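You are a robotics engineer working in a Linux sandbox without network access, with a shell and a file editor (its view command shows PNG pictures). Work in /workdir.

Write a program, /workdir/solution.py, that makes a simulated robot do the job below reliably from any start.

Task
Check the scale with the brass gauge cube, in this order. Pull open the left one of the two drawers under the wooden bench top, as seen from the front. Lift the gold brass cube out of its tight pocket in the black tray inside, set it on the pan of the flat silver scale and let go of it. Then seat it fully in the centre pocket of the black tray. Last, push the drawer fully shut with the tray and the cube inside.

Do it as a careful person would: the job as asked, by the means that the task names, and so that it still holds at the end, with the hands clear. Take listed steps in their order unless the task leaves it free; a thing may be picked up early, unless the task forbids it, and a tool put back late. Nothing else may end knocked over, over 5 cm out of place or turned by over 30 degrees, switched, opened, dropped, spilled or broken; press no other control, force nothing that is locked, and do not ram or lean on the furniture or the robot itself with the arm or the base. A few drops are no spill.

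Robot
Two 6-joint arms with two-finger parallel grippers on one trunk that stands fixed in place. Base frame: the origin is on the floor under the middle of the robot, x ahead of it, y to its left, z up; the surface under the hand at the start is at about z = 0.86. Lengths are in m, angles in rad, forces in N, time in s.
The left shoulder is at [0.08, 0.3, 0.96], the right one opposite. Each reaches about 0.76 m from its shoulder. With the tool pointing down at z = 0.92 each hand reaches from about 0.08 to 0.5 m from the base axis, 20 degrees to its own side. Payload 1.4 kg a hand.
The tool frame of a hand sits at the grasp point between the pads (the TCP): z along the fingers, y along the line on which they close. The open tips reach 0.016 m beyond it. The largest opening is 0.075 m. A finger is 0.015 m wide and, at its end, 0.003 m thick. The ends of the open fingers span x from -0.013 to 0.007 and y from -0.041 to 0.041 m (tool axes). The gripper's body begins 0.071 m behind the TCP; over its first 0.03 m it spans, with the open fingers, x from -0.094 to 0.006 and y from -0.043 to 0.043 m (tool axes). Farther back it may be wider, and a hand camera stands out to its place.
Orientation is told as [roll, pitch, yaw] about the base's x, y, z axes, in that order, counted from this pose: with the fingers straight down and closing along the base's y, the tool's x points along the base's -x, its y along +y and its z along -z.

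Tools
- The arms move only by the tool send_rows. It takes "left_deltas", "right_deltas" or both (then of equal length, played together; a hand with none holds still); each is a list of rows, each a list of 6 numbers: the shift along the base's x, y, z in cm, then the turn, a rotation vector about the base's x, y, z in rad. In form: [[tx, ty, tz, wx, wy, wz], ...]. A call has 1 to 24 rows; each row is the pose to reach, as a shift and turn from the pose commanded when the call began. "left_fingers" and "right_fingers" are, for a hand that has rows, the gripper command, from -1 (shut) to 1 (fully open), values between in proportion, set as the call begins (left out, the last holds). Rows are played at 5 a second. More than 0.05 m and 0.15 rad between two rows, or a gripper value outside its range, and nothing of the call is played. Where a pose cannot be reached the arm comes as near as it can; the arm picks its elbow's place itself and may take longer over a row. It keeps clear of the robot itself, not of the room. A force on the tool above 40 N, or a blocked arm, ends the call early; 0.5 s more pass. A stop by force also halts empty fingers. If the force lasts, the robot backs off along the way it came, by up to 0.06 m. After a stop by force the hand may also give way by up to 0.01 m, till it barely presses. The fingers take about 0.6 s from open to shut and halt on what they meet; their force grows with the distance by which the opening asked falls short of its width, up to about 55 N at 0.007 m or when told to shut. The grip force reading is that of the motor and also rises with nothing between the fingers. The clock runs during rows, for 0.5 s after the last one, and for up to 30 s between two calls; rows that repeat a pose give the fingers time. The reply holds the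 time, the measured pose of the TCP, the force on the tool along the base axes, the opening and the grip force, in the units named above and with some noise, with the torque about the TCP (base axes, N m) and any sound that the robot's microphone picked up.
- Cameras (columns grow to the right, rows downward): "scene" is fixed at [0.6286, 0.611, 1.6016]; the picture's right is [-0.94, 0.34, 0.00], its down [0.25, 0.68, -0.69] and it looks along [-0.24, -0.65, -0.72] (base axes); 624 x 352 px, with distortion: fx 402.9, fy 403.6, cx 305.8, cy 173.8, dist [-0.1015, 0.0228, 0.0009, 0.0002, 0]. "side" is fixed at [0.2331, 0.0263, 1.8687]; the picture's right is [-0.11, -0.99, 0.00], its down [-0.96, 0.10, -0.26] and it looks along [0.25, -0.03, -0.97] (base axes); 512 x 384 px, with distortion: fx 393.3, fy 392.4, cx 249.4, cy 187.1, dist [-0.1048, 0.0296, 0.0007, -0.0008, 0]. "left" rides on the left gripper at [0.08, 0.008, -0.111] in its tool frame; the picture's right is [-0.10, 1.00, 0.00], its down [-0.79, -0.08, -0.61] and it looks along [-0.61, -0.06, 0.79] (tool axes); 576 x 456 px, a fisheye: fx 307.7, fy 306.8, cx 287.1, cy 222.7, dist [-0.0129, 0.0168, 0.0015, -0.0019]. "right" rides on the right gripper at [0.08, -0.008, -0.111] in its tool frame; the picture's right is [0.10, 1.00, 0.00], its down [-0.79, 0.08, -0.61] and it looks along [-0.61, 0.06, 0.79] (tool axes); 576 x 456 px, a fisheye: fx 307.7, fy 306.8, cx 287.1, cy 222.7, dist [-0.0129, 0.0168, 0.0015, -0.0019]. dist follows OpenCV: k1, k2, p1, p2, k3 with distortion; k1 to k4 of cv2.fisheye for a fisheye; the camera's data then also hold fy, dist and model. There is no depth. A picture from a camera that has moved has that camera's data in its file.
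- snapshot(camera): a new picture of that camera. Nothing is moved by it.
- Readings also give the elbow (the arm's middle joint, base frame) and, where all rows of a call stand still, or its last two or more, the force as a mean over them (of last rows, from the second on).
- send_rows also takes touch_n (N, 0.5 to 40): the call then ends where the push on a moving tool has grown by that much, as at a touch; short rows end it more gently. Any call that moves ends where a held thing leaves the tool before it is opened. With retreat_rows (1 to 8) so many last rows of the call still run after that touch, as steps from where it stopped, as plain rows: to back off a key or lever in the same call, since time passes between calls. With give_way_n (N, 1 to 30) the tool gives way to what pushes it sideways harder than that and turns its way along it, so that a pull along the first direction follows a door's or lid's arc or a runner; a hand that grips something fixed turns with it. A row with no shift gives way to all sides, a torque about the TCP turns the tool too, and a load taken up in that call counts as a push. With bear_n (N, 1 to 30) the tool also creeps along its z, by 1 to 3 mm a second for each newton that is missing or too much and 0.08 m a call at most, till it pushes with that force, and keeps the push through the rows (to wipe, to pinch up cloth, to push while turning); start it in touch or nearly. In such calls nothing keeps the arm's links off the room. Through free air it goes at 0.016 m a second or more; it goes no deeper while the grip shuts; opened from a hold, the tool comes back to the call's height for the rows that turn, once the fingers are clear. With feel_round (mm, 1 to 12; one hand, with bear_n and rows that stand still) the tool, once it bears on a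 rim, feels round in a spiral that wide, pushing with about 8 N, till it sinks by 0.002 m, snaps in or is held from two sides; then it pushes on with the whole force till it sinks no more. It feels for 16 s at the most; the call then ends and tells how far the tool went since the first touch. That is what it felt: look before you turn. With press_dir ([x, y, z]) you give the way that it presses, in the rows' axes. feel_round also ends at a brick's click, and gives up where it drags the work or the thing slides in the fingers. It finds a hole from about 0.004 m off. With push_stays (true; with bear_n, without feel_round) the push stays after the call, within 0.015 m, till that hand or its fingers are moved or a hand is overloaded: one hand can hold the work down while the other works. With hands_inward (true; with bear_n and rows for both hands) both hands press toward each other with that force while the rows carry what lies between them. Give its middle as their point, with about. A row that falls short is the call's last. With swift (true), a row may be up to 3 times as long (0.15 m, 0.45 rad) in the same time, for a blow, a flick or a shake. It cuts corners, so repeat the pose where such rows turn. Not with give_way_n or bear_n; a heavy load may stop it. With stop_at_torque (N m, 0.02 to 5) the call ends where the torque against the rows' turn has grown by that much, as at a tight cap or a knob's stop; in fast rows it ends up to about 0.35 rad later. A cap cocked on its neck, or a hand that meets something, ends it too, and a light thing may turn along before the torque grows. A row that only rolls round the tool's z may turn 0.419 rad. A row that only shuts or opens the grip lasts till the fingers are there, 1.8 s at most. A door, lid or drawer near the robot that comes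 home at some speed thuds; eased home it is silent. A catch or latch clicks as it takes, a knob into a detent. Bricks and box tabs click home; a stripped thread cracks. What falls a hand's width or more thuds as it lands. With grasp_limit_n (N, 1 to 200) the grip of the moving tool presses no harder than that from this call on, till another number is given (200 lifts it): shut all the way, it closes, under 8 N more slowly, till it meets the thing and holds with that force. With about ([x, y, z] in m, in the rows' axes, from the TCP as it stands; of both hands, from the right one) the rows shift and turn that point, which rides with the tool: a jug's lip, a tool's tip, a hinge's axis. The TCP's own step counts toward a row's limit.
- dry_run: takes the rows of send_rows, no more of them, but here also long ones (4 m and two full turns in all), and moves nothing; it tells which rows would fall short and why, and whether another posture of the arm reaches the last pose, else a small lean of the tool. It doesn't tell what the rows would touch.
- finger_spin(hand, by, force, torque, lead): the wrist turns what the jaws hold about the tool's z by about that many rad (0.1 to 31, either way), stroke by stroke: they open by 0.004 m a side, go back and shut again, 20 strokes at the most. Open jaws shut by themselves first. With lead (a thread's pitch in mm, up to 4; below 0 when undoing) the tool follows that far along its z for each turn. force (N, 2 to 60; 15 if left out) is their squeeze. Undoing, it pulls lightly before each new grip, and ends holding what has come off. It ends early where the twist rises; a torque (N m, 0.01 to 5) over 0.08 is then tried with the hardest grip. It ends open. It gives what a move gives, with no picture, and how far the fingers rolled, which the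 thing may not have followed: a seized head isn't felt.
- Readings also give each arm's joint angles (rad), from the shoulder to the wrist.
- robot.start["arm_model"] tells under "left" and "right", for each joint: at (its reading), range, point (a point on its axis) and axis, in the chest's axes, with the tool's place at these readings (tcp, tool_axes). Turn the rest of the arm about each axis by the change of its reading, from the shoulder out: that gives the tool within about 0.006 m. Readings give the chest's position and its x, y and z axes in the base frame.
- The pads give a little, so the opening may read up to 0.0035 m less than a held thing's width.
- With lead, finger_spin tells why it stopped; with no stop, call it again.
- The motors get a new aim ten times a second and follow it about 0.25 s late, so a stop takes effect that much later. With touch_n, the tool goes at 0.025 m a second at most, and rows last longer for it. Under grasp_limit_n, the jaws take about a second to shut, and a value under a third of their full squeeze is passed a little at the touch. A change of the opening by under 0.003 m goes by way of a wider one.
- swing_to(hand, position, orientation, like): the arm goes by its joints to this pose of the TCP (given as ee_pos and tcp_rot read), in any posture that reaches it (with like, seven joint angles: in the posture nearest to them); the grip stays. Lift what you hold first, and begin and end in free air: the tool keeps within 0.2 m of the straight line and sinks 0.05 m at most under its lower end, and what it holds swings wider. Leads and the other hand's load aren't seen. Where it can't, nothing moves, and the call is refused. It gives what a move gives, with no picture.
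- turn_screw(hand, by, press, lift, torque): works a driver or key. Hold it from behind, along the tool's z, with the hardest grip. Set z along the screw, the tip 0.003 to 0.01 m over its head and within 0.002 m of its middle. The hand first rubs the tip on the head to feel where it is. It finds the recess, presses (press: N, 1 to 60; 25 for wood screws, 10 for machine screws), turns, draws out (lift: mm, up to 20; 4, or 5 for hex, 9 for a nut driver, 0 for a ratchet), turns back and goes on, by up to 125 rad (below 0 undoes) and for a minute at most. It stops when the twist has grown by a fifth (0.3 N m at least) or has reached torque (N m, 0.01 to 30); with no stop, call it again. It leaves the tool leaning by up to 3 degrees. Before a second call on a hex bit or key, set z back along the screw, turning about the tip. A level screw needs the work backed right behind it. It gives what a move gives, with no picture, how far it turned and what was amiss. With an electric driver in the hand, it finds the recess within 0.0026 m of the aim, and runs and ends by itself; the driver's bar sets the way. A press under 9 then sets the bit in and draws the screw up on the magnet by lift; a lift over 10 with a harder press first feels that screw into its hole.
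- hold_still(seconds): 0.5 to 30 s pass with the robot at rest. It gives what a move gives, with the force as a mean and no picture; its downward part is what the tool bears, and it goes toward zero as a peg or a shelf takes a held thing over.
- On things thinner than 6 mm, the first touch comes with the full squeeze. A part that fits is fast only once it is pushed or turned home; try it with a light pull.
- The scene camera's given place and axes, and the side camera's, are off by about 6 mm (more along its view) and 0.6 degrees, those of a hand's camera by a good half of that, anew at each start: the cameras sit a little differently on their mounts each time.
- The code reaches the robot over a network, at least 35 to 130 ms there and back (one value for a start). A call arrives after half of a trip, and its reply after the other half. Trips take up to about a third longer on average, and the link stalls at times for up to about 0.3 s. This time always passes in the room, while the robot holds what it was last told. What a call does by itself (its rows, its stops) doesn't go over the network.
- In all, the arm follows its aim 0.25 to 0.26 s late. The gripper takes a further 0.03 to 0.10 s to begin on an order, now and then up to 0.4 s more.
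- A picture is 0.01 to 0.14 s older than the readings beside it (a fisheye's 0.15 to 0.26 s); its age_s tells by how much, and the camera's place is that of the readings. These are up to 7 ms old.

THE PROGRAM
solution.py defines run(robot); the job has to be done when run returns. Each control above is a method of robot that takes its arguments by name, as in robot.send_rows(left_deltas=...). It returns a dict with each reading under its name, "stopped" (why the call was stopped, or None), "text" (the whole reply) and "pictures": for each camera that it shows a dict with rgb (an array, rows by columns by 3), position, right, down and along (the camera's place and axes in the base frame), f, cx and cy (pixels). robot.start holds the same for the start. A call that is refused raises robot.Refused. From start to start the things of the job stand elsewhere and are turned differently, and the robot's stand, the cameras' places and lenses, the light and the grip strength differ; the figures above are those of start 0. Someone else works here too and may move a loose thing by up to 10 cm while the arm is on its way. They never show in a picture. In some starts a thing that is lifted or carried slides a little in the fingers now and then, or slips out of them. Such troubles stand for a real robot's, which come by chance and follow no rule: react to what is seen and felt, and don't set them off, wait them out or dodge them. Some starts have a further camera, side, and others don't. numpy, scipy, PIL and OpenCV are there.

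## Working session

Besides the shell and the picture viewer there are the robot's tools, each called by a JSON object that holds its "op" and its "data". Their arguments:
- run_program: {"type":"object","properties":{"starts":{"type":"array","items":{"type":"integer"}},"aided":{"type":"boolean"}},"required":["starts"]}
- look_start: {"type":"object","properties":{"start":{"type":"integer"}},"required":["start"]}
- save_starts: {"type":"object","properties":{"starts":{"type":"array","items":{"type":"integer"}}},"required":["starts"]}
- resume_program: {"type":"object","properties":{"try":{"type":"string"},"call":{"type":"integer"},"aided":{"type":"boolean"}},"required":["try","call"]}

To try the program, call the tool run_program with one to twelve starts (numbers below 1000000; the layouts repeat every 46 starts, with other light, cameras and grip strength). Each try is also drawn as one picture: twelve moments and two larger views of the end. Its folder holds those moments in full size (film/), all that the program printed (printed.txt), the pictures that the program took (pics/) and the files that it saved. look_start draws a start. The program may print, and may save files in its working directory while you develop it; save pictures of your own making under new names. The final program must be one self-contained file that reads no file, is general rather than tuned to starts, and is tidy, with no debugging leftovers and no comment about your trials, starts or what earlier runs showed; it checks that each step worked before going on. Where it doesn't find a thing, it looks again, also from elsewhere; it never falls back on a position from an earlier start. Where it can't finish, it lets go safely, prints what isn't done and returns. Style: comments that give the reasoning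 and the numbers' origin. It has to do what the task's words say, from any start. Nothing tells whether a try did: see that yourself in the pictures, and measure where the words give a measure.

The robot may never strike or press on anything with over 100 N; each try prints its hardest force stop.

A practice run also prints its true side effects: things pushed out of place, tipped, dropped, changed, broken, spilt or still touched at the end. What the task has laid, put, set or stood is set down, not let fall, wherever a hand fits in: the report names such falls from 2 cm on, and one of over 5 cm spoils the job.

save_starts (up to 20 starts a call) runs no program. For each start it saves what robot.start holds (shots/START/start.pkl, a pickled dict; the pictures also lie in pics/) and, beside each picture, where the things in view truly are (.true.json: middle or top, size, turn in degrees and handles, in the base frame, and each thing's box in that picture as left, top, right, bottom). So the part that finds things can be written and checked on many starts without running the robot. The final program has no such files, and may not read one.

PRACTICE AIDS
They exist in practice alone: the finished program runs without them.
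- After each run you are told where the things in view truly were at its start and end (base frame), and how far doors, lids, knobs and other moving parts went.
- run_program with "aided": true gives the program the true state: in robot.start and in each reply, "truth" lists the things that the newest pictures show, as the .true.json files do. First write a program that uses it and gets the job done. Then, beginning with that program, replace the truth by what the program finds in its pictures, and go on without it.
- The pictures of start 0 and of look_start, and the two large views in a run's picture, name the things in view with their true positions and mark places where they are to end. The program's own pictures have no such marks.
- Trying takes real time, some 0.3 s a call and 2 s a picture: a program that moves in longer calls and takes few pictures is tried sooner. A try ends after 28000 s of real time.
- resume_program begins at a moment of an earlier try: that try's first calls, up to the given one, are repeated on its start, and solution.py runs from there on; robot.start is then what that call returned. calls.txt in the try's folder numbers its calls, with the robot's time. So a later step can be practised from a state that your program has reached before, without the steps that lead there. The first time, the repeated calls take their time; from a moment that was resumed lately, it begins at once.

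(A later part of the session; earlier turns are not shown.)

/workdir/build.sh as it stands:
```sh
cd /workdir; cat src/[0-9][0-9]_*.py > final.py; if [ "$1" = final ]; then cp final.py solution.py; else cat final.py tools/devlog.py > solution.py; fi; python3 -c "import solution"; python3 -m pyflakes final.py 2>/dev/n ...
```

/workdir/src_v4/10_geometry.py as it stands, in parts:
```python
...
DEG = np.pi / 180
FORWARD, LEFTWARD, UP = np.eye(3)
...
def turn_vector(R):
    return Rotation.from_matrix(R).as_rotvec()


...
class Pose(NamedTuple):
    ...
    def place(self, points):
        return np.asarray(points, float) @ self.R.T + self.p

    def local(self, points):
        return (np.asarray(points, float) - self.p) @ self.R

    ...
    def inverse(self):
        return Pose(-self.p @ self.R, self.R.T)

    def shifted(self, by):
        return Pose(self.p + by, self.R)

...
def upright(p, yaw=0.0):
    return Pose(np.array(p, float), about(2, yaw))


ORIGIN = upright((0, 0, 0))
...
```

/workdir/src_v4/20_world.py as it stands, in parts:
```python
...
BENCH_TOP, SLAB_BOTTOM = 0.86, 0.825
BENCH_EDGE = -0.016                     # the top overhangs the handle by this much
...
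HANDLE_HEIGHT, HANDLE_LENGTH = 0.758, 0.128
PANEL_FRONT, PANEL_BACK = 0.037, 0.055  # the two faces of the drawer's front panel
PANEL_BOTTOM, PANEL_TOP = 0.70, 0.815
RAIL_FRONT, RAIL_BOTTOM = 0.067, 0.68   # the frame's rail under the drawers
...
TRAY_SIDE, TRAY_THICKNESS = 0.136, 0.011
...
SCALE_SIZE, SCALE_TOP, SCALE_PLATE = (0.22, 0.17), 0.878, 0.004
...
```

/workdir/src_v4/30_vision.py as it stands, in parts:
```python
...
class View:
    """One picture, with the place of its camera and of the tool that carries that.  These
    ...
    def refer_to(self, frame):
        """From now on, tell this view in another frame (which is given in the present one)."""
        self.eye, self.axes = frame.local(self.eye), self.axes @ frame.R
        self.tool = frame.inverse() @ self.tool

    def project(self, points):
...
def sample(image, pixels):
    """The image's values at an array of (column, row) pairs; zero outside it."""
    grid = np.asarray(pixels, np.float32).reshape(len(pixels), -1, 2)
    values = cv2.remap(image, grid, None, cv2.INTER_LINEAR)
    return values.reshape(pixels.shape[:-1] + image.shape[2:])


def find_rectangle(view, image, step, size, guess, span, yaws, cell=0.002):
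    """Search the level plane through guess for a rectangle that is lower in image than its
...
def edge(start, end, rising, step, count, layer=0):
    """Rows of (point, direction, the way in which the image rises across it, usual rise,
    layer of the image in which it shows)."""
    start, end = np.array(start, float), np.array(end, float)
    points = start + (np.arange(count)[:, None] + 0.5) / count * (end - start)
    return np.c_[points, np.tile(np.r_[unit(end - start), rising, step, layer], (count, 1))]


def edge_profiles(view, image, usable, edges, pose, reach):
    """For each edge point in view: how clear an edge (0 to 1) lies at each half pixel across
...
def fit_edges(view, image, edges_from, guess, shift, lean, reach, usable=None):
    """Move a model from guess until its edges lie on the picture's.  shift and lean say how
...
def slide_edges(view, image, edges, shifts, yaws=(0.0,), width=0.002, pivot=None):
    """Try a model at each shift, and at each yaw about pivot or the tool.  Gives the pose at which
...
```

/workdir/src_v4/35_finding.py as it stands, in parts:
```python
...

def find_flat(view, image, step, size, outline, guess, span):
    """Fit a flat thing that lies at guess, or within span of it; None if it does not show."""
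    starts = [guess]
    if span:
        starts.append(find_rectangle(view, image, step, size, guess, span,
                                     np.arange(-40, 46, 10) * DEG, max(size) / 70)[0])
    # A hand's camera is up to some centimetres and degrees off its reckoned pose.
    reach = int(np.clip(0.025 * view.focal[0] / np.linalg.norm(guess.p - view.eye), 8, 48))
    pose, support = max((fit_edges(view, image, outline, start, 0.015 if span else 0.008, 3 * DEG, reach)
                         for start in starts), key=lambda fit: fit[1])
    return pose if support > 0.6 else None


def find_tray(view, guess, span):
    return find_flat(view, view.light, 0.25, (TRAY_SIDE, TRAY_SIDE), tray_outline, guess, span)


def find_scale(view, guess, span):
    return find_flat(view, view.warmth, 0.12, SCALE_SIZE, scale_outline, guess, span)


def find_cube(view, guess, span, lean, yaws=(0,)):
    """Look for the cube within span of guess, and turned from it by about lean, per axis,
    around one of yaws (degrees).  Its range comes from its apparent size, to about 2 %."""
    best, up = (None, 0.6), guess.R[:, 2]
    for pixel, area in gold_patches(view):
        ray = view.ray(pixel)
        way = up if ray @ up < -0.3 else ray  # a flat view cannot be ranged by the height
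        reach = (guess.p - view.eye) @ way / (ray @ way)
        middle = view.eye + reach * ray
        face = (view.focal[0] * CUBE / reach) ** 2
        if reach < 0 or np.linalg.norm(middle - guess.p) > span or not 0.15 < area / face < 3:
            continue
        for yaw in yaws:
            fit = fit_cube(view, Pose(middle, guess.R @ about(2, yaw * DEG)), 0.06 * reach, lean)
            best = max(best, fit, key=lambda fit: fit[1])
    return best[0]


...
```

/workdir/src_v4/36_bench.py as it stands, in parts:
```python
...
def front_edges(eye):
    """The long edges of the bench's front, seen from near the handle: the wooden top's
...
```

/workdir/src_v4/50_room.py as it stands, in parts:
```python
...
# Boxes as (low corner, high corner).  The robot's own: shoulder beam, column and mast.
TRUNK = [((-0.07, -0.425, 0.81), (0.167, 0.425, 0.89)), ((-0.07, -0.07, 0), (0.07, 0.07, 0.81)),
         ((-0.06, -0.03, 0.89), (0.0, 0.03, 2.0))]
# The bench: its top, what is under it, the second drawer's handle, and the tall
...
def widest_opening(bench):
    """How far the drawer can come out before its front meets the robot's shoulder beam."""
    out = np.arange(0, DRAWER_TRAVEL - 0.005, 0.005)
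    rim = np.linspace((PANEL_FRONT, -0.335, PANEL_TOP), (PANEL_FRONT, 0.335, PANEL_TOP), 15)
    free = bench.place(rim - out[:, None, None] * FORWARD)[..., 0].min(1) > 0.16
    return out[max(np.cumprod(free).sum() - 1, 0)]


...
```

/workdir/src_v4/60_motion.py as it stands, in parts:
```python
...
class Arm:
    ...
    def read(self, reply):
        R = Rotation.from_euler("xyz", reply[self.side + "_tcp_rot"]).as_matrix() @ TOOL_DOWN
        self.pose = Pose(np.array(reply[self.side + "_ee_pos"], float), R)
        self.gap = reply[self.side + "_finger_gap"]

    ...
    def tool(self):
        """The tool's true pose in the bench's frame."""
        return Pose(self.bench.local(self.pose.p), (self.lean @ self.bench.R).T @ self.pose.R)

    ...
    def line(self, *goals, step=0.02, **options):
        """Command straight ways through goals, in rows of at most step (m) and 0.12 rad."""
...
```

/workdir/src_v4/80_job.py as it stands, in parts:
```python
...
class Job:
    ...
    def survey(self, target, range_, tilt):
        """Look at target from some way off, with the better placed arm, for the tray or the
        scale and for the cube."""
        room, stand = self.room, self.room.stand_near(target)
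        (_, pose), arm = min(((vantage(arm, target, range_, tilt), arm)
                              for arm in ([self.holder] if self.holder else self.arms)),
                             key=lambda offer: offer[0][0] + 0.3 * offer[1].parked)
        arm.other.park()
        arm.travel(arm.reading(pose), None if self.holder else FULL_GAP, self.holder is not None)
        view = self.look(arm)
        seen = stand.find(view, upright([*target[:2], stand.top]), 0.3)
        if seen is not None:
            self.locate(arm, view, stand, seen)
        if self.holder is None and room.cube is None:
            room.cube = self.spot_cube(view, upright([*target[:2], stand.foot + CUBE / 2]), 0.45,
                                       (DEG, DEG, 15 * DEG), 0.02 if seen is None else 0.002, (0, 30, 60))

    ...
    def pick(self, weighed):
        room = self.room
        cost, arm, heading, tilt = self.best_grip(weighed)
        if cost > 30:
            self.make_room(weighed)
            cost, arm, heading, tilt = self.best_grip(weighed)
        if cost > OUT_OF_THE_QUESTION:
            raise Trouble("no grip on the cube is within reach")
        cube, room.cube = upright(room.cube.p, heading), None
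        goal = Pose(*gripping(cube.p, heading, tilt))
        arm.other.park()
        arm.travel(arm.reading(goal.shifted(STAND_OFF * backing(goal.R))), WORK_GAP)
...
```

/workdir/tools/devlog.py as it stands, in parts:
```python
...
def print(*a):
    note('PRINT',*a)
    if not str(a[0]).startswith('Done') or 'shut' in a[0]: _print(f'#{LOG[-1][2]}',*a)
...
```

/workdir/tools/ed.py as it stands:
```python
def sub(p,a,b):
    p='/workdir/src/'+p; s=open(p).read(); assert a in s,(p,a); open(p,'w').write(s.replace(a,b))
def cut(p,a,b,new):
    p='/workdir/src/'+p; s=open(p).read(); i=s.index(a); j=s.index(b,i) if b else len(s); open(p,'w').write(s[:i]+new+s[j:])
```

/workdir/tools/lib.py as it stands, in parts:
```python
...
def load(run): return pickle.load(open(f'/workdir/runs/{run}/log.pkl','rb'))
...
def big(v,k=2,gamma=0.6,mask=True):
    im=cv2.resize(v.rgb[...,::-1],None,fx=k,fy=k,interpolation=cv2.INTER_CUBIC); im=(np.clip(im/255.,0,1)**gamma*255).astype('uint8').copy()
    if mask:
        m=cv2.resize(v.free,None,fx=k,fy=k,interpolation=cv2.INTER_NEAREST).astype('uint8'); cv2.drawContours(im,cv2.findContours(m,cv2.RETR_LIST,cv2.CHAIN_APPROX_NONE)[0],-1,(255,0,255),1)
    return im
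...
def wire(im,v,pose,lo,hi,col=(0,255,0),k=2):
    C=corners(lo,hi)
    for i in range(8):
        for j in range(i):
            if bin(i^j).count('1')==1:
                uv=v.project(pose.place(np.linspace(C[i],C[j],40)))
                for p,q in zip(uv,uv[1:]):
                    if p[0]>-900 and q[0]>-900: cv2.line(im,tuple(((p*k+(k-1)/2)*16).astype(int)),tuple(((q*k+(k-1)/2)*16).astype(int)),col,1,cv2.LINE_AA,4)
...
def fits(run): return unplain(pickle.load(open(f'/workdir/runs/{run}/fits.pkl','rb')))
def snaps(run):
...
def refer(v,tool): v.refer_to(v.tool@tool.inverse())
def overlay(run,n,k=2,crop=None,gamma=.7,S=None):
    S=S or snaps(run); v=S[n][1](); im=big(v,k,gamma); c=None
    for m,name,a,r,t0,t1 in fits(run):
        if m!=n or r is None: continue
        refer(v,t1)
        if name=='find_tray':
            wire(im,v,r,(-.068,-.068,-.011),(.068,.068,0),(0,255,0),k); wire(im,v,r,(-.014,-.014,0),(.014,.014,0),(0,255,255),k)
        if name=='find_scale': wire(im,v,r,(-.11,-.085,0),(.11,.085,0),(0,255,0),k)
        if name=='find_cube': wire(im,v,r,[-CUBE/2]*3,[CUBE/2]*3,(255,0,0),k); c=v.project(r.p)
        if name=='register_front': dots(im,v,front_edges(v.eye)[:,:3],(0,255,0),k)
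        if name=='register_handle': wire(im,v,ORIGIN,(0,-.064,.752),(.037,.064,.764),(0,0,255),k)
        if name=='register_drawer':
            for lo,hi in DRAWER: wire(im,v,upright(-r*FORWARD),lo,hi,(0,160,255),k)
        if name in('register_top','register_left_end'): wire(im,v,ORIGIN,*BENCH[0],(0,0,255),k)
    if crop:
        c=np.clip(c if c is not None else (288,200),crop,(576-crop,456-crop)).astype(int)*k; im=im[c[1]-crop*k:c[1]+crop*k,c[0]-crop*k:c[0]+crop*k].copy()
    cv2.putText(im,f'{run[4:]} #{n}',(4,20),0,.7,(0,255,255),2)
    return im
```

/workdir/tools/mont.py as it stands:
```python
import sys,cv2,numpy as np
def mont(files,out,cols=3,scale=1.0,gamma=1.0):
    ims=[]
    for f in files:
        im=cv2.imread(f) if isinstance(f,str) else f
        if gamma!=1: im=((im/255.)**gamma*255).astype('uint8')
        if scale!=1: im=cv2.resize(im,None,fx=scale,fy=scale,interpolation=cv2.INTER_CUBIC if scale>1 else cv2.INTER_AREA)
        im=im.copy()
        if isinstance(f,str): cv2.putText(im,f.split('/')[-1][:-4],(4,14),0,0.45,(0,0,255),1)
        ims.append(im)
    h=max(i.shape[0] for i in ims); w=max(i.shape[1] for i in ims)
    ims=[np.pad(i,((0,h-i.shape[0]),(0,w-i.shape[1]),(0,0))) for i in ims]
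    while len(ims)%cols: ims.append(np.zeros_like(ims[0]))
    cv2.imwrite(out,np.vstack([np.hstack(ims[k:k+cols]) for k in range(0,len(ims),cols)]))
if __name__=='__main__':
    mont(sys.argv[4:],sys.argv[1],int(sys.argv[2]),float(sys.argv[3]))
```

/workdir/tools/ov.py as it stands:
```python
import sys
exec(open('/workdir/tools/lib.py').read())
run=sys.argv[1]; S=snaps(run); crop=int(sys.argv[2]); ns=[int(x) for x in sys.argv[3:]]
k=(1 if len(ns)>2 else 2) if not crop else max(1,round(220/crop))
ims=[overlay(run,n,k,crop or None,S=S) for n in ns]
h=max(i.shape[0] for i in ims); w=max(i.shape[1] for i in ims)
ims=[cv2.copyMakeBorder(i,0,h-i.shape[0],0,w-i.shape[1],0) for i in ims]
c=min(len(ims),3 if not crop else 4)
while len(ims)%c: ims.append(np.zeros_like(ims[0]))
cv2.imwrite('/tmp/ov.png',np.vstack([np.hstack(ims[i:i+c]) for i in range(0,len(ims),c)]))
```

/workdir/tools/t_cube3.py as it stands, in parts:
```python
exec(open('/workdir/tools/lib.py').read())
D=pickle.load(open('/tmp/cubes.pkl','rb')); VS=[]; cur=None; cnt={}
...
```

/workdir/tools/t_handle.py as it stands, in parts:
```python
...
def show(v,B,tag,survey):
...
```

```bash
cd /workdir; cat > /tmp/t1.py <<'E'
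exec(open('/workdir/tools/lib.py').read())
for run in sys.argv[1:]:
    S=snaps(run); out=[]
    for m,name,a,r,t0,t1 in fits(run):
        if name not in('find_tray','find_scale') or not a[1]: continue
        v=S[m][1](); refer(v,t0)
        if r is None: out.append(f'#{m} {name[5]} {a[1]} None'); continue
        outline=tray_outline if name=='find_tray' else scale_outline
        E=outline(r.local(v.eye)); clear,_=edge_profiles(v,v.light if name=='find_tray' else v.warmth,v.free,E,r,8)
        out.append(f'#{m} {name[5]} {a[1]} vis {len(clear)/len(E):.2f} sup {np.mean(clear[:,16]>.4):.2f} dz {1000*(r.p[2]-a[0].p[2]):.0f} tilt {np.degrees(np.arccos(r.R[2,2])):.0f}')
    print(run,' | '.join(list(dict.fromkeys(out))[:9]))
E
python3 /tmp/t1.py 014_start{0,2,3,5,7,11,28}
```

```text
014_start0 #23 t 0.3 vis 1.00 sup 0.77 dz -19 tilt 1 | #25 s 0.3 vis 1.00 sup 1.00 dz 14 tilt 2 | #28 t 0.14 vis 1.00 sup 0.75 dz -19 tilt 1 | #31 t 0.3 vis 1.00 sup 0.76 dz -14 tilt 2 | #34 t 0.14 vis 1.00 sup 0.84 dz -0 tilt 0 | #46 s 0.14 vis 0.88 sup 1.00 dz -2 tilt 2 | #65 s 0.14 vis 0.81 sup 0.99 dz -0 tilt 0 | #79 t 0.14 vis 0.10 sup 0.77 dz 2 tilt 6 | #81 t 0.14 vis 0.57 sup 0.82 dz -10 tilt 5
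014_start2 #19 t 0.3 vis 0.91 sup 0.82 dz -6 tilt 0 | #21 s 0.3 vis 1.00 sup 1.00 dz 3 tilt 0 | #31 t 0.3 vis 0.98 sup 0.86 dz -1 tilt 0 | #33 t 0.14 vis 1.00 sup 0.86 dz 2 tilt 1 | #47 s 0.14 vis 0.82 sup 1.00 dz 3 tilt 3 | #66 s 0.14 vis 0.68 sup 1.00 dz 2 tilt 0 | #79 t 0.14 vis 0.59 sup 0.86 dz -7 tilt 3 | #129 t 0.14 vis 0.87 sup 0.71 dz -0 tilt 0 | #142 t 0.14 vis 0.96 sup 0.80 dz -0 tilt 0
014_start3 #37 t 0.3 vis 1.00 sup 0.81 dz -5 tilt 2 | #40 s 0.3 vis 0.81 sup 0.69 dz -3 tilt 5 | #42 t 0.3 None | #44 t 0.3 None | #46 t 0.3 None | #48 t 0.3 None | #50 t 0.3 None | #52 t 0.3 None | #54 t 0.3 None
014_start5 #19 t 0.3 vis 1.00 sup 0.86 dz -2 tilt 1 | #21 s 0.3 vis 1.00 sup 1.00 dz 2 tilt 1 | #23 t 0.14 vis 0.55 sup 0.89 dz 8 tilt 1 | #35 t 0.14 vis 0.68 sup 0.83 dz -7 tilt 1 | #55 t 0.14 vis 0.24 sup 0.75 dz -8 tilt 1 | #68 s 0.14 vis 0.89 sup 1.00 dz 1 tilt 1 | #83 s 0.14 vis 0.74 sup 1.00 dz -1 tilt 0 | #98 t 0.14 None | #117 t 0.14 None
014_start7 #20 t 0.3 vis 0.97 sup 0.80 dz 6 tilt 0 | #22 s 0.3 vis 1.00 sup 1.00 dz -3 tilt 1 | #24 t 0.14 vis 0.50 sup 0.92 dz 4 tilt 0 | #39 s 0.14 vis 0.84 sup 1.00 dz -5 tilt 1 | #57 s 0.14 vis 0.62 sup 1.00 dz -2 tilt 1 | #69 t 0.14 vis 1.00 sup 0.76 dz 9 tilt 1 | #89 t 0.14 vis 0.64 sup 0.84 dz -4 tilt 1 | #103 t 0.14 vis 1.00 sup 0.86 dz 10 tilt 3 | #240 t 0.14 vis 1.00 sup 0.84 dz -2 tilt 1
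014_start11 #22 t 0.3 vis 0.97 sup 0.81 dz -11 tilt 4 | #24 s 0.3 vis 1.00 sup 1.00 dz -1 tilt 1 | #35 t 0.3 vis 0.98 sup 0.75 dz 2 tilt 1 | #37 t 0.14 vis 0.51 sup 0.94 dz 4 tilt 2 | #54 s 0.14 vis 0.91 sup 1.00 dz -1 tilt 2 | #72 s 0.14 vis 0.78 sup 1.00 dz -2 tilt 0 | #84 t 0.14 vis 1.00 sup 0.75 dz 5 tilt 2 | #103 t 0.14 vis 0.61 sup 0.94 dz -7 tilt 1 | #122 t 0.14 vis 1.00 sup 0.84 dz 15 tilt 4
014_start28 #22 t 0.3 vis 1.00 sup 0.90 dz 1 tilt 0 | #24 s 0.3 vis 1.00 sup 1.00 dz -2 tilt 1 | #26 t 0.14 vis 0.73 sup 0.86 dz 6 tilt 1 | #38 s 0.14 vis 0.80 sup 1.00 dz -2 tilt 2 | #56 s 0.14 vis 0.73 sup 1.00 dz -0 tilt 0 | #69 t 0.14 vis 1.00 sup 0.76 dz 4 tilt 0 | #88 t 0.14 vis 0.90 sup 0.89 dz -7 tilt 0 | #100 t 0.14 vis 0.97 sup 0.83 dz 5 tilt 0
```

```bash
cd /workdir; cat > /tmp/t2.py <<'E'
exec(open('/workdir/tools/lib.py').read())
exec(open('/tmp/v.py').read())
import time as tm
for run in sys.argv[1:]:
    try: S=snaps(run); F=fits(run)
    except Exception as e: continue
    out=[]
    for m,name,a,r,t0,t1 in F:
        if name!='register_front': continue
        v=S[m][1](); refer(v,t0); t=tm.time(); ok=register_front(v)
        d=v.tool.p-t1.p; ang=turn_vector(v.tool.R@t1.R.T)/DEG
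        out.append(f'#{m} {int(ok)} dx {d[0]*1000:.0f} dz {d[2]*1000:.0f} a {np.linalg.norm(ang):.1f} {DBG}')
    print(run,' | '.join(out))
E
cat > /tmp/v.py <<'E'
DBG=''
def register_front(view):
    global DBG
    bright = np.percentile(view.light, 80)
    image = view.wood + np.minimum(view.light, bright)
    not_grey = np.float32((view.light > bright - 0.3) | (view.warmth > 0.08))
    panel = np.array(list(itertools.product([PANEL_FRONT], np.linspace(-0.2, 0.2, 21),
                                            (0.7, 0.715, 0.73, 0.78))))
    def on_grey(points):
        pixels = view.project(points)
        return np.mean(sample(not_grey * view.free, pixels), -1) < 0.06
    shifts = np.array(list(itertools.product(np.arange(-0.05, 0.1, 0.004), [0],
                                             np.arange(-0.06, 0.061, 0.003))))
    shifts = shifts[on_grey(panel + shifts[:, None])]
    if not len(shifts):
        return False
    rough, _ = slide_edges(view, image, front_edges(view.eye), shifts, np.arange(-6, 7, 3) * DEG, 0.003)
    middle = upright(HANDLE_HEIGHT * UP)
    def edges_from(eye):
        return front_edges(eye + middle.p) - np.r_[middle.p, np.zeros(8)]
    fits = [fit_edges(view, image, edges_from, start @ middle, (0.02, 0.001, 0.02), 3 * DEG, 48)
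            for start in (ORIGIN, rough)]
    DBG=str([round(f[1],2) for f in fits])+f' eye {view.eye[0]:.3f} {view.eye[2]:.3f}'
    pose, support = max(((pose @ middle.inverse(), support * on_grey(pose.place(panel - middle.p)))
                         for pose, support in fits), key=lambda fit: fit[1])
    view.refer_to(pose)
    return support > 0.5
E
python3 /tmp/t2.py 014_start{0,2,3,5,7,11,28}
```

```text
014_start0 #8 1 dx -0 dz -1 a 0.2 [0.19, 0.76] eye -0.167 0.788 | #10 1 dx -0 dz -0 a 0.2 [0.77, 0.71] eye -0.163 0.789 | #13 1 dx -0 dz 0 a 0.1 [0.7, 0.7] eye -0.119 0.776
014_start2 #6 1 dx -0 dz -0 a 0.1 [0.97, 0.97] eye -0.169 0.780 | #9 1 dx -0 dz -0 a 0.0 [0.86, 0.86] eye -0.119 0.777
014_start3 #7 1 dx 1 dz 1 a 0.3 [0.94, 0.93] eye -0.190 0.784 | #10 1 dx -0 dz 0 a 0.2 [0.67, 0.86] eye -0.207 0.786 | #15 1 dx 0 dz -0 a 0.2 [0.81, 0.86] eye -0.206 0.787 | #25 1 dx 6 dz -1 a 2.3 [0.82, 0.83] eye -0.206 0.786 | #27 1 dx 0 dz 0 a 0.2 [0.77, 0.78] eye -0.158 0.777
014_start5 #6 1 dx -1 dz -1 a 0.3 [0.84, 0.82] eye -0.205 0.782 | #9 1 dx 0 dz 0 a 0.1 [0.78, 0.78] eye -0.158 0.777
014_start7 #7 1 dx 2 dz 2 a 2.6 [0.76, 0.84] eye -0.203 0.796 | #10 1 dx 0 dz 0 a 0.1 [0.76, 0.76] eye -0.157 0.783
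014_start11 #7 1 dx -0 dz -0 a 0.1 [0.78, 0.77] eye -0.202 0.811 | #9 1 dx 26 dz 2 a 5.1 [0.75, 0.74] eye -0.203 0.838 | #12 1 dx 1 dz 0 a 0.4 [0.76, 0.74] eye -0.157 0.825
014_start28 #7 1 dx -0 dz -0 a 0.1 [0.84, 0.85] eye -0.201 0.813 | #9 1 dx -1 dz -0 a 0.4 [0.78, 0.78] eye -0.200 0.813 | #12 1 dx 0 dz 0 a 0.1 [0.79, 0.77] eye -0.153 0.799
```

```bash
cd /workdir; cat >> /tmp/v.py <<'E'
def front_edges(eye):
    def slope(x, z):
        return (z - eye[2]) / (x - eye[0])
    lowest = min((PANEL_FRONT, PANEL_BOTTOM), (RAIL_FRONT, RAIL_BOTTOM), key=lambda e: slope(*e))
    lines = [(BENCH_EDGE, SLAB_BOTTOM, UP), (*lowest, -UP)]
    if eye[2] < BENCH_TOP:
        lines.append((BENCH_EDGE, BENCH_TOP, -UP))
    if slope(PANEL_FRONT, PANEL_TOP) < slope(BENCH_EDGE, SLAB_BOTTOM) - MARG:
        lines.append((PANEL_FRONT, PANEL_TOP, UP))
    return np.vstack([edge((x, -0.2, z), (x, 0.2, z), rising, 0.25, 50) for x, z, rising in lines])
MARG=0.04
E
python3 /tmp/t2.py 014_start{0,3,7,11,28}; echo MARG=9 >> /tmp/v.py;  python3 /tmp/t2.py 014_start{0,3,7,11,28}; python3 tools/ov.py 014_start11 0 7 9 12
```

```text
014_start0 #8 1 dx -0 dz -1 a 0.2 [0.24, 0.76] eye -0.167 0.788 | #10 1 dx -0 dz -0 a 0.2 [0.77, 0.71] eye -0.163 0.789 | #13 1 dx -0 dz 0 a 0.1 [0.7, 0.7] eye -0.119 0.776
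014_start3 #7 1 dx 1 dz 1 a 0.3 [0.94, 0.93] eye -0.190 0.784 | #10 1 dx -0 dz 0 a 0.2 [0.68, 0.86] eye -0.207 0.786 | #15 1 dx -31 dz -3 a 5.4 [1.0, 1.0] eye -0.206 0.787 | #25 1 dx 6 dz -1 a 2.3 [0.82, 0.83] eye -0.206 0.786 | #27 1 dx 0 dz 0 a 0.2 [0.77, 0.78] eye -0.158 0.777
014_start7 #7 1 dx 2 dz 2 a 2.6 [0.76, 0.84] eye -0.203 0.796 | #10 1 dx 0 dz 0 a 0.1 [0.76, 0.76] eye -0.157 0.783
014_start11 #7 1 dx 0 dz -0 a 0.1 [1.0, 1.0] eye -0.202 0.811 | #9 1 dx -0 dz -0 a 0.1 [0.96, 0.97] eye -0.203 0.838 | #12 1 dx 10 dz 5 a 4.2 [0.76, 1.0] eye -0.157 0.825
014_start28 #7 1 dx -0 dz -0 a 0.1 [0.84, 0.85] eye -0.201 0.813 | #9 1 dx -1 dz -0 a 0.4 [0.78, 0.78] eye -0.200 0.813 | #12 1 dx 0 dz 0 a 0.1 [0.79, 0.77] eye -0.153 0.799
014_start0 #8 1 dx 5 dz -1 a 2.1 [0.79, 0.78] eye -0.167 0.788 | #10 1 dx 3 dz 0 a 2.9 [0.91, 0.91] eye -0.163 0.789 | #13 1 dx 0 dz 1 a 0.7 [0.88, 0.91] eye -0.119 0.776
014_start3 #7 1 dx -1 dz -1 a 0.5 [0.99, 1.0] eye -0.190 0.784 | #10 1 dx 0 dz 1 a 0.5 [0.7, 0.99] eye -0.207 0.786 | #15 1 dx -31 dz -3 a 5.5 [0.65, 1.0] eye -0.206 0.787 | #25 1 dx 6 dz -0 a 2.2 [0.96, 0.96] eye -0.206 0.786 | #27 1 dx 0 dz 0 a 0.2 [1.0, 1.0] eye -0.158 0.777
014_start7 #7 1 dx -0 dz -0 a 0.2 [0.98, 1.0] eye -0.203 0.796 | #10 1 dx 0 dz 0 a 0.4 [1.0, 1.0] eye -0.157 0.783
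014_start11 #7 1 dx 1 dz 0 a 0.2 [1.0, 1.0] eye -0.202 0.811 | #9 1 dx -0 dz -0 a 0.1 [0.96, 0.97] eye -0.203 0.838 | #12 1 dx 1 dz 0 a 0.4 [1.0, 1.0] eye -0.157 0.825
014_start28 #7 1 dx -2 dz -1 a 1.0 [1.0, 1.0] eye -0.201 0.813 | #9 1 dx -1 dz -0 a 0.6 [1.0, 1.0] eye -0.200 0.813 | #12 1 dx 0 dz 0 a 0.1 [1.0, 1.0] eye -0.153 0.799
```

View /tmp/ov.png

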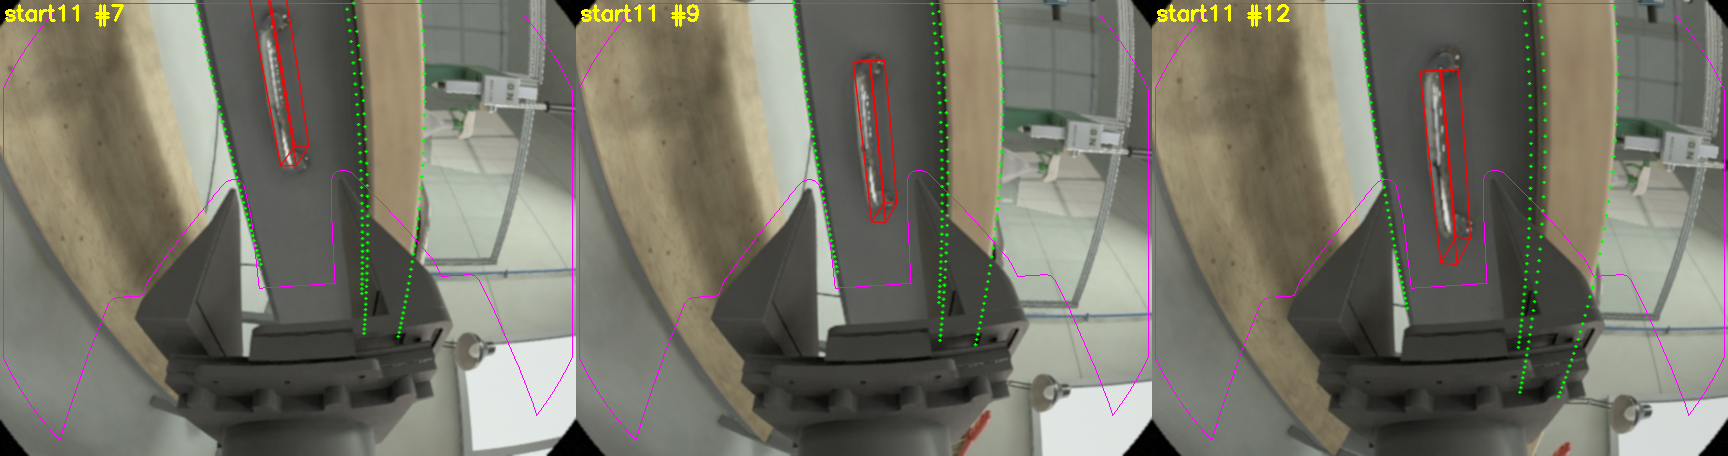

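```bash
cd /workdir; cat > /tmp/t3.py <<'E'
exec(open('/workdir/tools/lib.py').read())
ims=[]
for run,n,x0,x1 in (('014_start11',12,350,480),('014_start3',27,350,500),('014_start28',12,90,240),('014_start0',13,350,520)):
    v=snaps(run)[n][1](); im=big(v,1,0.5,False)[40:100,x0:x0+150]
    ims.append(cv2.resize(im,None,fx=5,fy=3,interpolation=cv2.INTER_CUBIC))
    for lay in (v.light,v.warmth):
        p=lay[68:72,x0:x0+150].mean(0); p=(p-p.min())/(p.max()-p.min())
        cv2.polylines(ims[-1],[np.c_[np.arange(150)*5+2,175-170*p].astype(np.int32)],False,(0,255,0) if lay is v.light else (0,0,255),1)
cv2.imwrite('/tmp/ov.png',np.vstack([np.hstack(ims[:2]),np.hstack(ims[2:])]))
E
python3 /tmp/t3.py
```

```text
(no output)
```

View /tmp/ov.png

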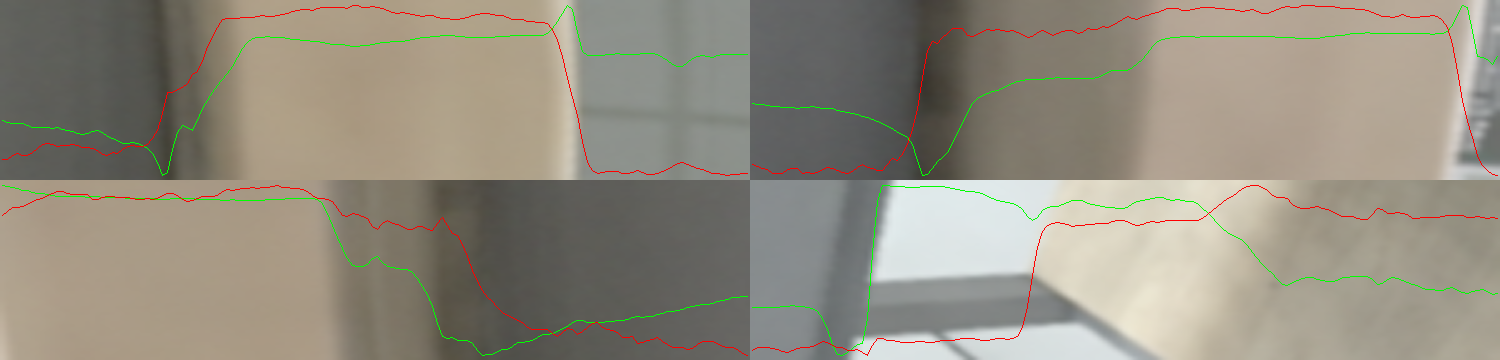

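```bash
cd /workdir; cat > /tmp/e.py <<'E'
exec(open('/workdir/tools/ed.py').read())
cut('36_bench.py','def front_edges','def register_front','''def front_edges(eye):
    """The long edges of the bench's front, seen from near the handle: where the dark grey
    begins and ends, the top of the wood, and its lower corner if the underside shows."""
    def slope(line):
        return (line[1] - eye[2]) / (line[0] - eye[0])

    corner = (BENCH_EDGE, SLAB_BOTTOM, UP)
    lines = [min((PANEL_FRONT, PANEL_BOTTOM, -UP), (RAIL_FRONT, RAIL_BOTTOM, -UP), key=slope),
             min((PANEL_FRONT, PANEL_TOP, UP), corner, key=slope)]
    if slope(corner) > slope(lines[1]) + 0.04:
        lines.append(corner)
    if eye[2] < BENCH_TOP:
        lines.append((BENCH_EDGE, BENCH_TOP, -UP))
    return np.vstack([edge((x, -0.2, z), (x, 0.2, z), rising, 0.25, 50) for x, z, rising in lines])


''')
sub('50_room.py','[..., 0].min(1) > 0.16\n','[..., 0].min(1) > BEAM_FRONT\n')
sub('50_room.py','TRUNK = [((-0.07, -0.425, 0.81), (0.167, 0.425, 0.89)), ((-0.07, -0.07, 0), (0.07, 0.07, 0.81)),\n         ((-0.06, -0.03, 0.89), (0.0, 0.03, 2.0))]','''BEAM_FRONT = 0.167
TRUNK = [((-0.07, -0.425, 0.81), (BEAM_FRONT, 0.425, 0.89)),
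         ((-0.07, -0.07, 0), (0.07, 0.07, 0.81)), ((-0.06, -0.03, 0.89), (0.0, 0.03, 2.0))]''')
sub('80_job.py','if cost > 30:','if cost > 12:')
cut('35_finding.py','def find_flat','def find_cube','''def find_flat(view, image, step, size, outline, guess, span):
    """Fit a flat thing that lies at guess, or within span of it: (pose, support)."""
    # A hand's camera is up to some centimetres and degrees off its reckoned pose.
    starts = [guess] + [find_rectangle(view, image, step, size, guess.shifted(rise * UP), span,
                                       np.arange(-40, 46, 10) * DEG, max(size) / 70)[0]
                        for rise in (-0.025, 0, 0.025) if span]
    reach = int(np.clip(0.025 * view.focal[0] / np.linalg.norm(guess.p - view.eye), 8, 48))
    fits = [fit_edges(view, image, outline, start, 0.015 if span else 0.008, 3 * DEG, reach)
            for start in starts]
    return max(fits, key=lambda fit: fit[1])


def find_tray(view, guess, span):
    """The cubes in it hide up to a third of its edges."""
    pose, support = find_flat(view, view.light, 0.25, [TRAY_SIDE] * 2, tray_outline, guess, span)
    return pose if support > 0.6 else None


def find_scale(view, guess, span):
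    """Other things on the bench may match three of its sides, so nearly all must show."""
    pose, support = find_flat(view, view.warmth, 0.12, SCALE_SIZE, scale_outline, guess, span)
    return pose if support > 0.85 else None


''')
sub('80_job.py','upright([*target[:2], stand.top]), 0.3)','upright([*target[:2], stand.top]), 0.22)')
E
python3 /tmp/e.py; python3 - <<'E'
s=open('/tmp/v.py').read(); open('/tmp/v.py','w').write(s[:s.index('def front_edges')])
E
python3 /tmp/t2.py 014_start{0,2,3,5,7,11,28}
cat > /tmp/t1.py <<'E'
exec(open('/workdir/tools/lib.py').read())
import time as tm
for run in sys.argv[1:]:
    S=snaps(run); out=[]
    for m,name,a,r,t0,t1 in fits(run)[:400]:
        if name not in('find_tray','find_scale') or not a[1] or len(out)>9: continue
        v=S[m][1](); refer(v,t0); t=tm.time(); q=globals()[name](v,a[0],min(a[1],.22)); t=tm.time()-t
        out.append(f'#{m}{name[5]} '+('None' if q is None else 'NEW' if r is None else f'{np.linalg.norm(q.p-r.p)*1000:.0f}')+f' {t:.1f}s')
    print(run,' | '.join(out))
E
python3 /tmp/t1.py 014_start{0,2,3,5,7,11,28}
```

```text
014_start0 #8 1 dx -0 dz -0 a 0.1 [0.26, 0.74] eye -0.167 0.788 | #10 1 dx 3 dz -0 a 3.0 [0.67, 0.68] eye -0.163 0.789 | #13 1 dx 0 dz -0 a 0.2 [0.7, 0.7] eye -0.119 0.776
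014_start2 #6 1 dx -0 dz -0 a 0.1 [0.97, 0.97] eye -0.169 0.780 | #9 1 dx -0 dz -0 a 0.1 [0.86, 0.86] eye -0.119 0.777
014_start3 #7 1 dx 1 dz 0 a 0.4 [0.98, 0.94] eye -0.190 0.784 | #10 1 dx -0 dz -0 a 0.1 [0.06, 0.85] eye -0.207 0.786 | #15 1 dx -30 dz -15 a 8.3 [0.82, 0.7] eye -0.206 0.787 | #25 1 dx 6 dz -1 a 2.2 [0.82, 0.82] eye -0.206 0.786 | #27 1 dx 0 dz 0 a 0.1 [0.77, 0.76] eye -0.158 0.777
014_start5 #6 1 dx -0 dz -0 a 0.1 [0.83, 0.8] eye -0.205 0.782 | #9 1 dx 0 dz -0 a 0.0 [0.78, 0.78] eye -0.158 0.777
014_start7 #7 1 dx 1 dz 1 a 0.6 [0.76, 0.76] eye -0.203 0.796 | #10 1 dx -0 dz -0 a 0.1 [0.73, 0.76] eye -0.157 0.783
014_start11 #7 1 dx -17 dz -11 a 5.2 [0.69, 0.74] eye -0.202 0.811 | #9 1 dx 15 dz -3 a 1.5 [0.67, 0.7] eye -0.203 0.838 | #12 1 dx 1 dz 0 a 0.3 [0.77, 0.75] eye -0.157 0.825
014_start28 #7 1 dx -1 dz -1 a 0.4 [0.86, 0.83] eye -0.201 0.813 | #9 1 dx -1 dz -0 a 0.4 [0.77, 0.79] eye -0.200 0.813 | #12 1 dx 0 dz 0 a 0.1 [0.79, 0.78] eye -0.153 0.799
014_start0 #23t 2 1.5s | #25s 305 0.8s | #28t 0 1.4s | #31t 1 1.7s | #34t 0 1.4s | #46s 1 0.5s | #65s 0 0.4s | #79t 0 0.9s | #81t 0 1.4s
014_start2 #19t 0 1.6s | #21s 329 0.7s | #31t 2 1.4s | #33t 0 1.2s | #47s 1 0.6s | #66s 0 0.5s | #79t 0 1.3s | #129t 0 1.3s | #142t 0 1.2s | #175t 0 1.4s
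014_start3 #37t 0 1.3s | #40s None 0.6s | #42t NEW 1.5s | #44t NEW 1.5s | #46t NEW 1.5s | #48t NEW 1.6s | #50t NEW 1.5s | #52t NEW 1.7s | #54t NEW 1.6s | #56t NEW 1.5s
014_start5 #19t 0 1.6s | #21s 0 0.7s | #23t 0 1.4s | #35t 0 1.6s | #55t 0 1.3s | #68s 0 0.6s | #83s 0 0.6s | #98t None 1.1s | #117t None 0.9s | #129t 0 1.5s
014_start7 #20t 1 1.7s | #22s 1 0.8s | #24t 0 1.4s | #39s 0 0.6s | #57s 0 0.7s | #69t 0 1.4s | #89t 0 1.3s | #103t 0 1.4s | #240t 0 1.4s | #258t 0 1.4s
014_start11 #22t 0 1.5s | #24s 5 0.8s | #35t 0 1.8s | #37t 0 1.4s | #54s 0 0.7s | #72s 0 0.7s | #84t 0 1.2s | #103t 0 1.1s | #122t 0 1.7s | #140t 0 1.7s
014_start28 #22t 0 1.5s | #24s 0 0.9s | #26t 0 1.6s | #38s 0 0.7s | #56s 0 0.7s | #69t 0 1.3s | #88t 0 1.4s | #100t 0 1.4s
```

```bash
cd /workdir; cat > /tmp/t3.py <<'E'
exec(open('/workdir/tools/lib.py').read())
ims=[]
for run,n in (('014_start0',25),('014_start2',21)):
    S=snaps(run)
    for m,name,a,r,t0,t1 in fits(run):
        if m==n and name=='find_scale':
            v=S[m][1](); refer(v,t0); q=find_scale(v,a[0],.22); im=big(v,1,.7); print(a[0].p,r.p,q.p)
            wire(im,v,r,(-.11,-.085,0),(.11,.085,0),(0,255,0),1); wire(im,v,q,(-.11,-.085,0),(.11,.085,0),(0,0,255),1); ims.append(im)
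cv2.imwrite('/tmp/ov.png',np.hstack(ims))
E
python3 /tmp/t3.py
```

```text
[ 0.13  -0.1    0.878] [ 0.1389 -0.202   0.892 ] [0.2104 0.0902 0.844 ]
[ 0.13  -0.1    0.878] [ 0.1326 -0.186   0.8809] [0.1966 0.1294 0.8134]
```

View /tmp/ov.png

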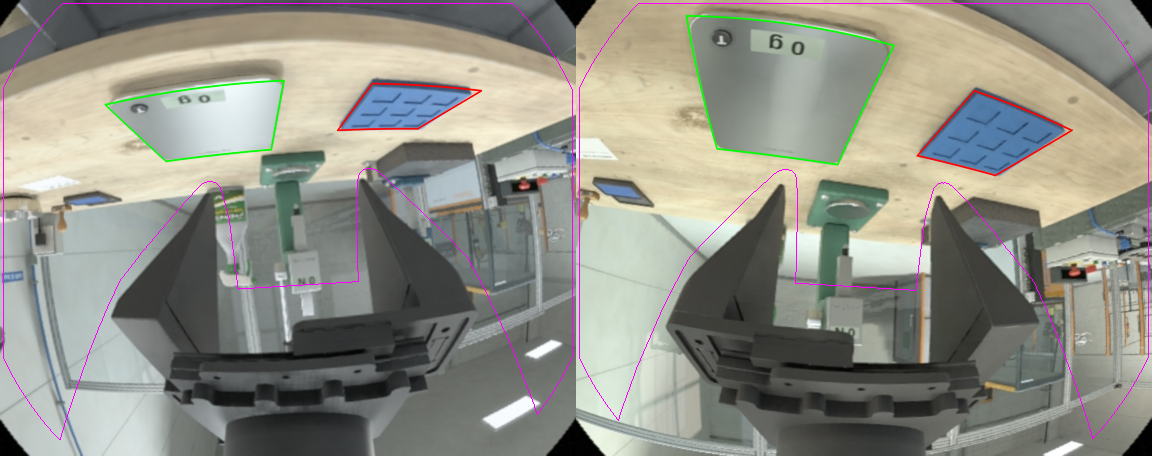

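```bash
cd /workdir; cat > /tmp/t3.py <<'E'
exec(open('/workdir/tools/lib.py').read())
import json
rows=[]
for s in range(60):
    st=pickle.load(open(f'shots/{s}/start.pkl','rb'))
    for cam in ('scene','side'):
        if cam not in st['pictures']: continue
        f=glob.glob(f'shots/{s}/pics/*{cam}.true.json')
        J=json.load(open(f[0])); J=J if isinstance(J,list) else J.get('things',J)
        D={x['name']:x for x in J}
        if s==0 and cam=='scene': print(list(D))
        v=View(st['pictures'][cam]); r=[]
        b=[k for k in D if 'blue' in k and 'tray' in k and 'pocket' not in k]
        if 'parts scale pan' not in D: continue
        p=np.array(D['parts scale pan'].get('top',D['parts scale pan'].get('centre')))
        px=v.project(p[None]); 
        if sample(v.free,px)[0]<1: continue
        w=sample(v.warmth,px)[0]
        bw=np.nan
        if b: 
            px=v.project(np.array(D[b[0]].get('top',D[b[0]].get('centre')))[None]); bw=sample(v.warmth,px)[0] if sample(v.free,px)[0]==1 else np.nan
        rows.append((w,bw))
rows=np.array(rows); print(len(rows),np.nanpercentile(rows,[0,5,50,95,100],axis=0).T)
E
python3 /tmp/t3.py
```

```text
['left inspection bench drawer', 'parts scale pan', 'parts scale tare button', 'hand brush', 'parts scale', 'inspection card', 'right inspection bench drawer']
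120 [[-0.0839 -0.0435 -0.0004  0.049   0.084 ]
 [-0.4553 -0.4438 -0.3761 -0.2918 -0.2712]]
```

```bash
cd /workdir; cat > /tmp/e.py <<'E'
exec(open('/workdir/tools/ed.py').read())
cut('35_finding.py','def find_scale','def find_cube','''def find_scale(view, guess, span):
    """Other things on the bench may match three of its sides, so nearly all must show."""
    # Grey reads within 0.09 of zero under any colour cast; blue things must not pass for it.
    image = np.where(cv2.erode(view.warmth, np.ones((5, 5))) < -0.18, np.float32(0.3), view.warmth)
    pose, support = find_flat(view, image, 0.12, SCALE_SIZE, scale_outline, guess, span)
    return pose if support > 0.85 else None


''')
sub('35_finding.py','    return max(fits, key=lambda fit: fit[1])\n\n\ndef find_tray','''    # A thing of another size would match too, but only at another height.
    return max(fits, key=lambda fit: fit[1] - 2 * abs(fit[0].p[2] - guess.p[2]))


def find_tray''')
E
python3 /tmp/e.py; python3 /tmp/t1.py 014_start{0,2,3,5,7,11,28}; sh build.sh
```

```text
014_start0 #23t 0 1.6s | #25s 0 0.6s | #28t 0 1.3s | #31t 1 1.6s | #34t 0 1.4s | #46s 1 0.8s | #65s 0 0.7s | #79t 0 1.5s | #81t 0 1.4s
014_start2 #19t 0 1.7s | #21s 0 0.9s | #31t 2 1.6s | #33t 0 1.6s | #47s 1 0.7s | #66s 0 0.7s | #79t 1 1.4s | #129t 0 1.3s | #142t 0 1.7s | #175t 0 1.4s
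014_start3 #37t 0 1.6s | #40s 323 0.9s | #42t NEW 1.8s | #44t NEW 1.5s | #46t NEW 1.6s | #48t NEW 1.5s | #50t NEW 1.7s | #52t NEW 1.6s | #54t NEW 1.6s | #56t NEW 1.5s
014_start5 #19t 0 1.6s | #21s 10 0.7s | #23t 0 1.4s | #35t 0 1.6s | #55t 0 1.2s | #68s 0 0.5s | #83s 0 0.5s | #98t None 1.2s | #117t None 0.8s | #129t 0 1.4s
014_start7 #20t 1 1.6s | #22s 0 0.8s | #24t 0 1.3s | #39s 0 0.6s | #57s 0 0.6s | #69t 0 1.4s | #89t 0 1.1s | #103t 0 1.4s | #240t 0 1.5s | #258t 0 1.5s
014_start11 #22t 0 1.5s | #24s 0 0.8s | #35t 0 1.7s | #37t 0 1.7s | #54s 0 0.8s | #72s 1 0.8s | #84t 0 1.5s | #103t 0 1.2s | #122t 0 1.7s | #140t 0 1.7s
014_start28 #22t 0 1.6s | #24s 0 1.0s | #26t 0 1.6s | #38s 0 0.7s | #56s 0 0.7s | #69t 0 1.2s | #88t 1 1.4s | #100t 0 1.5s
```

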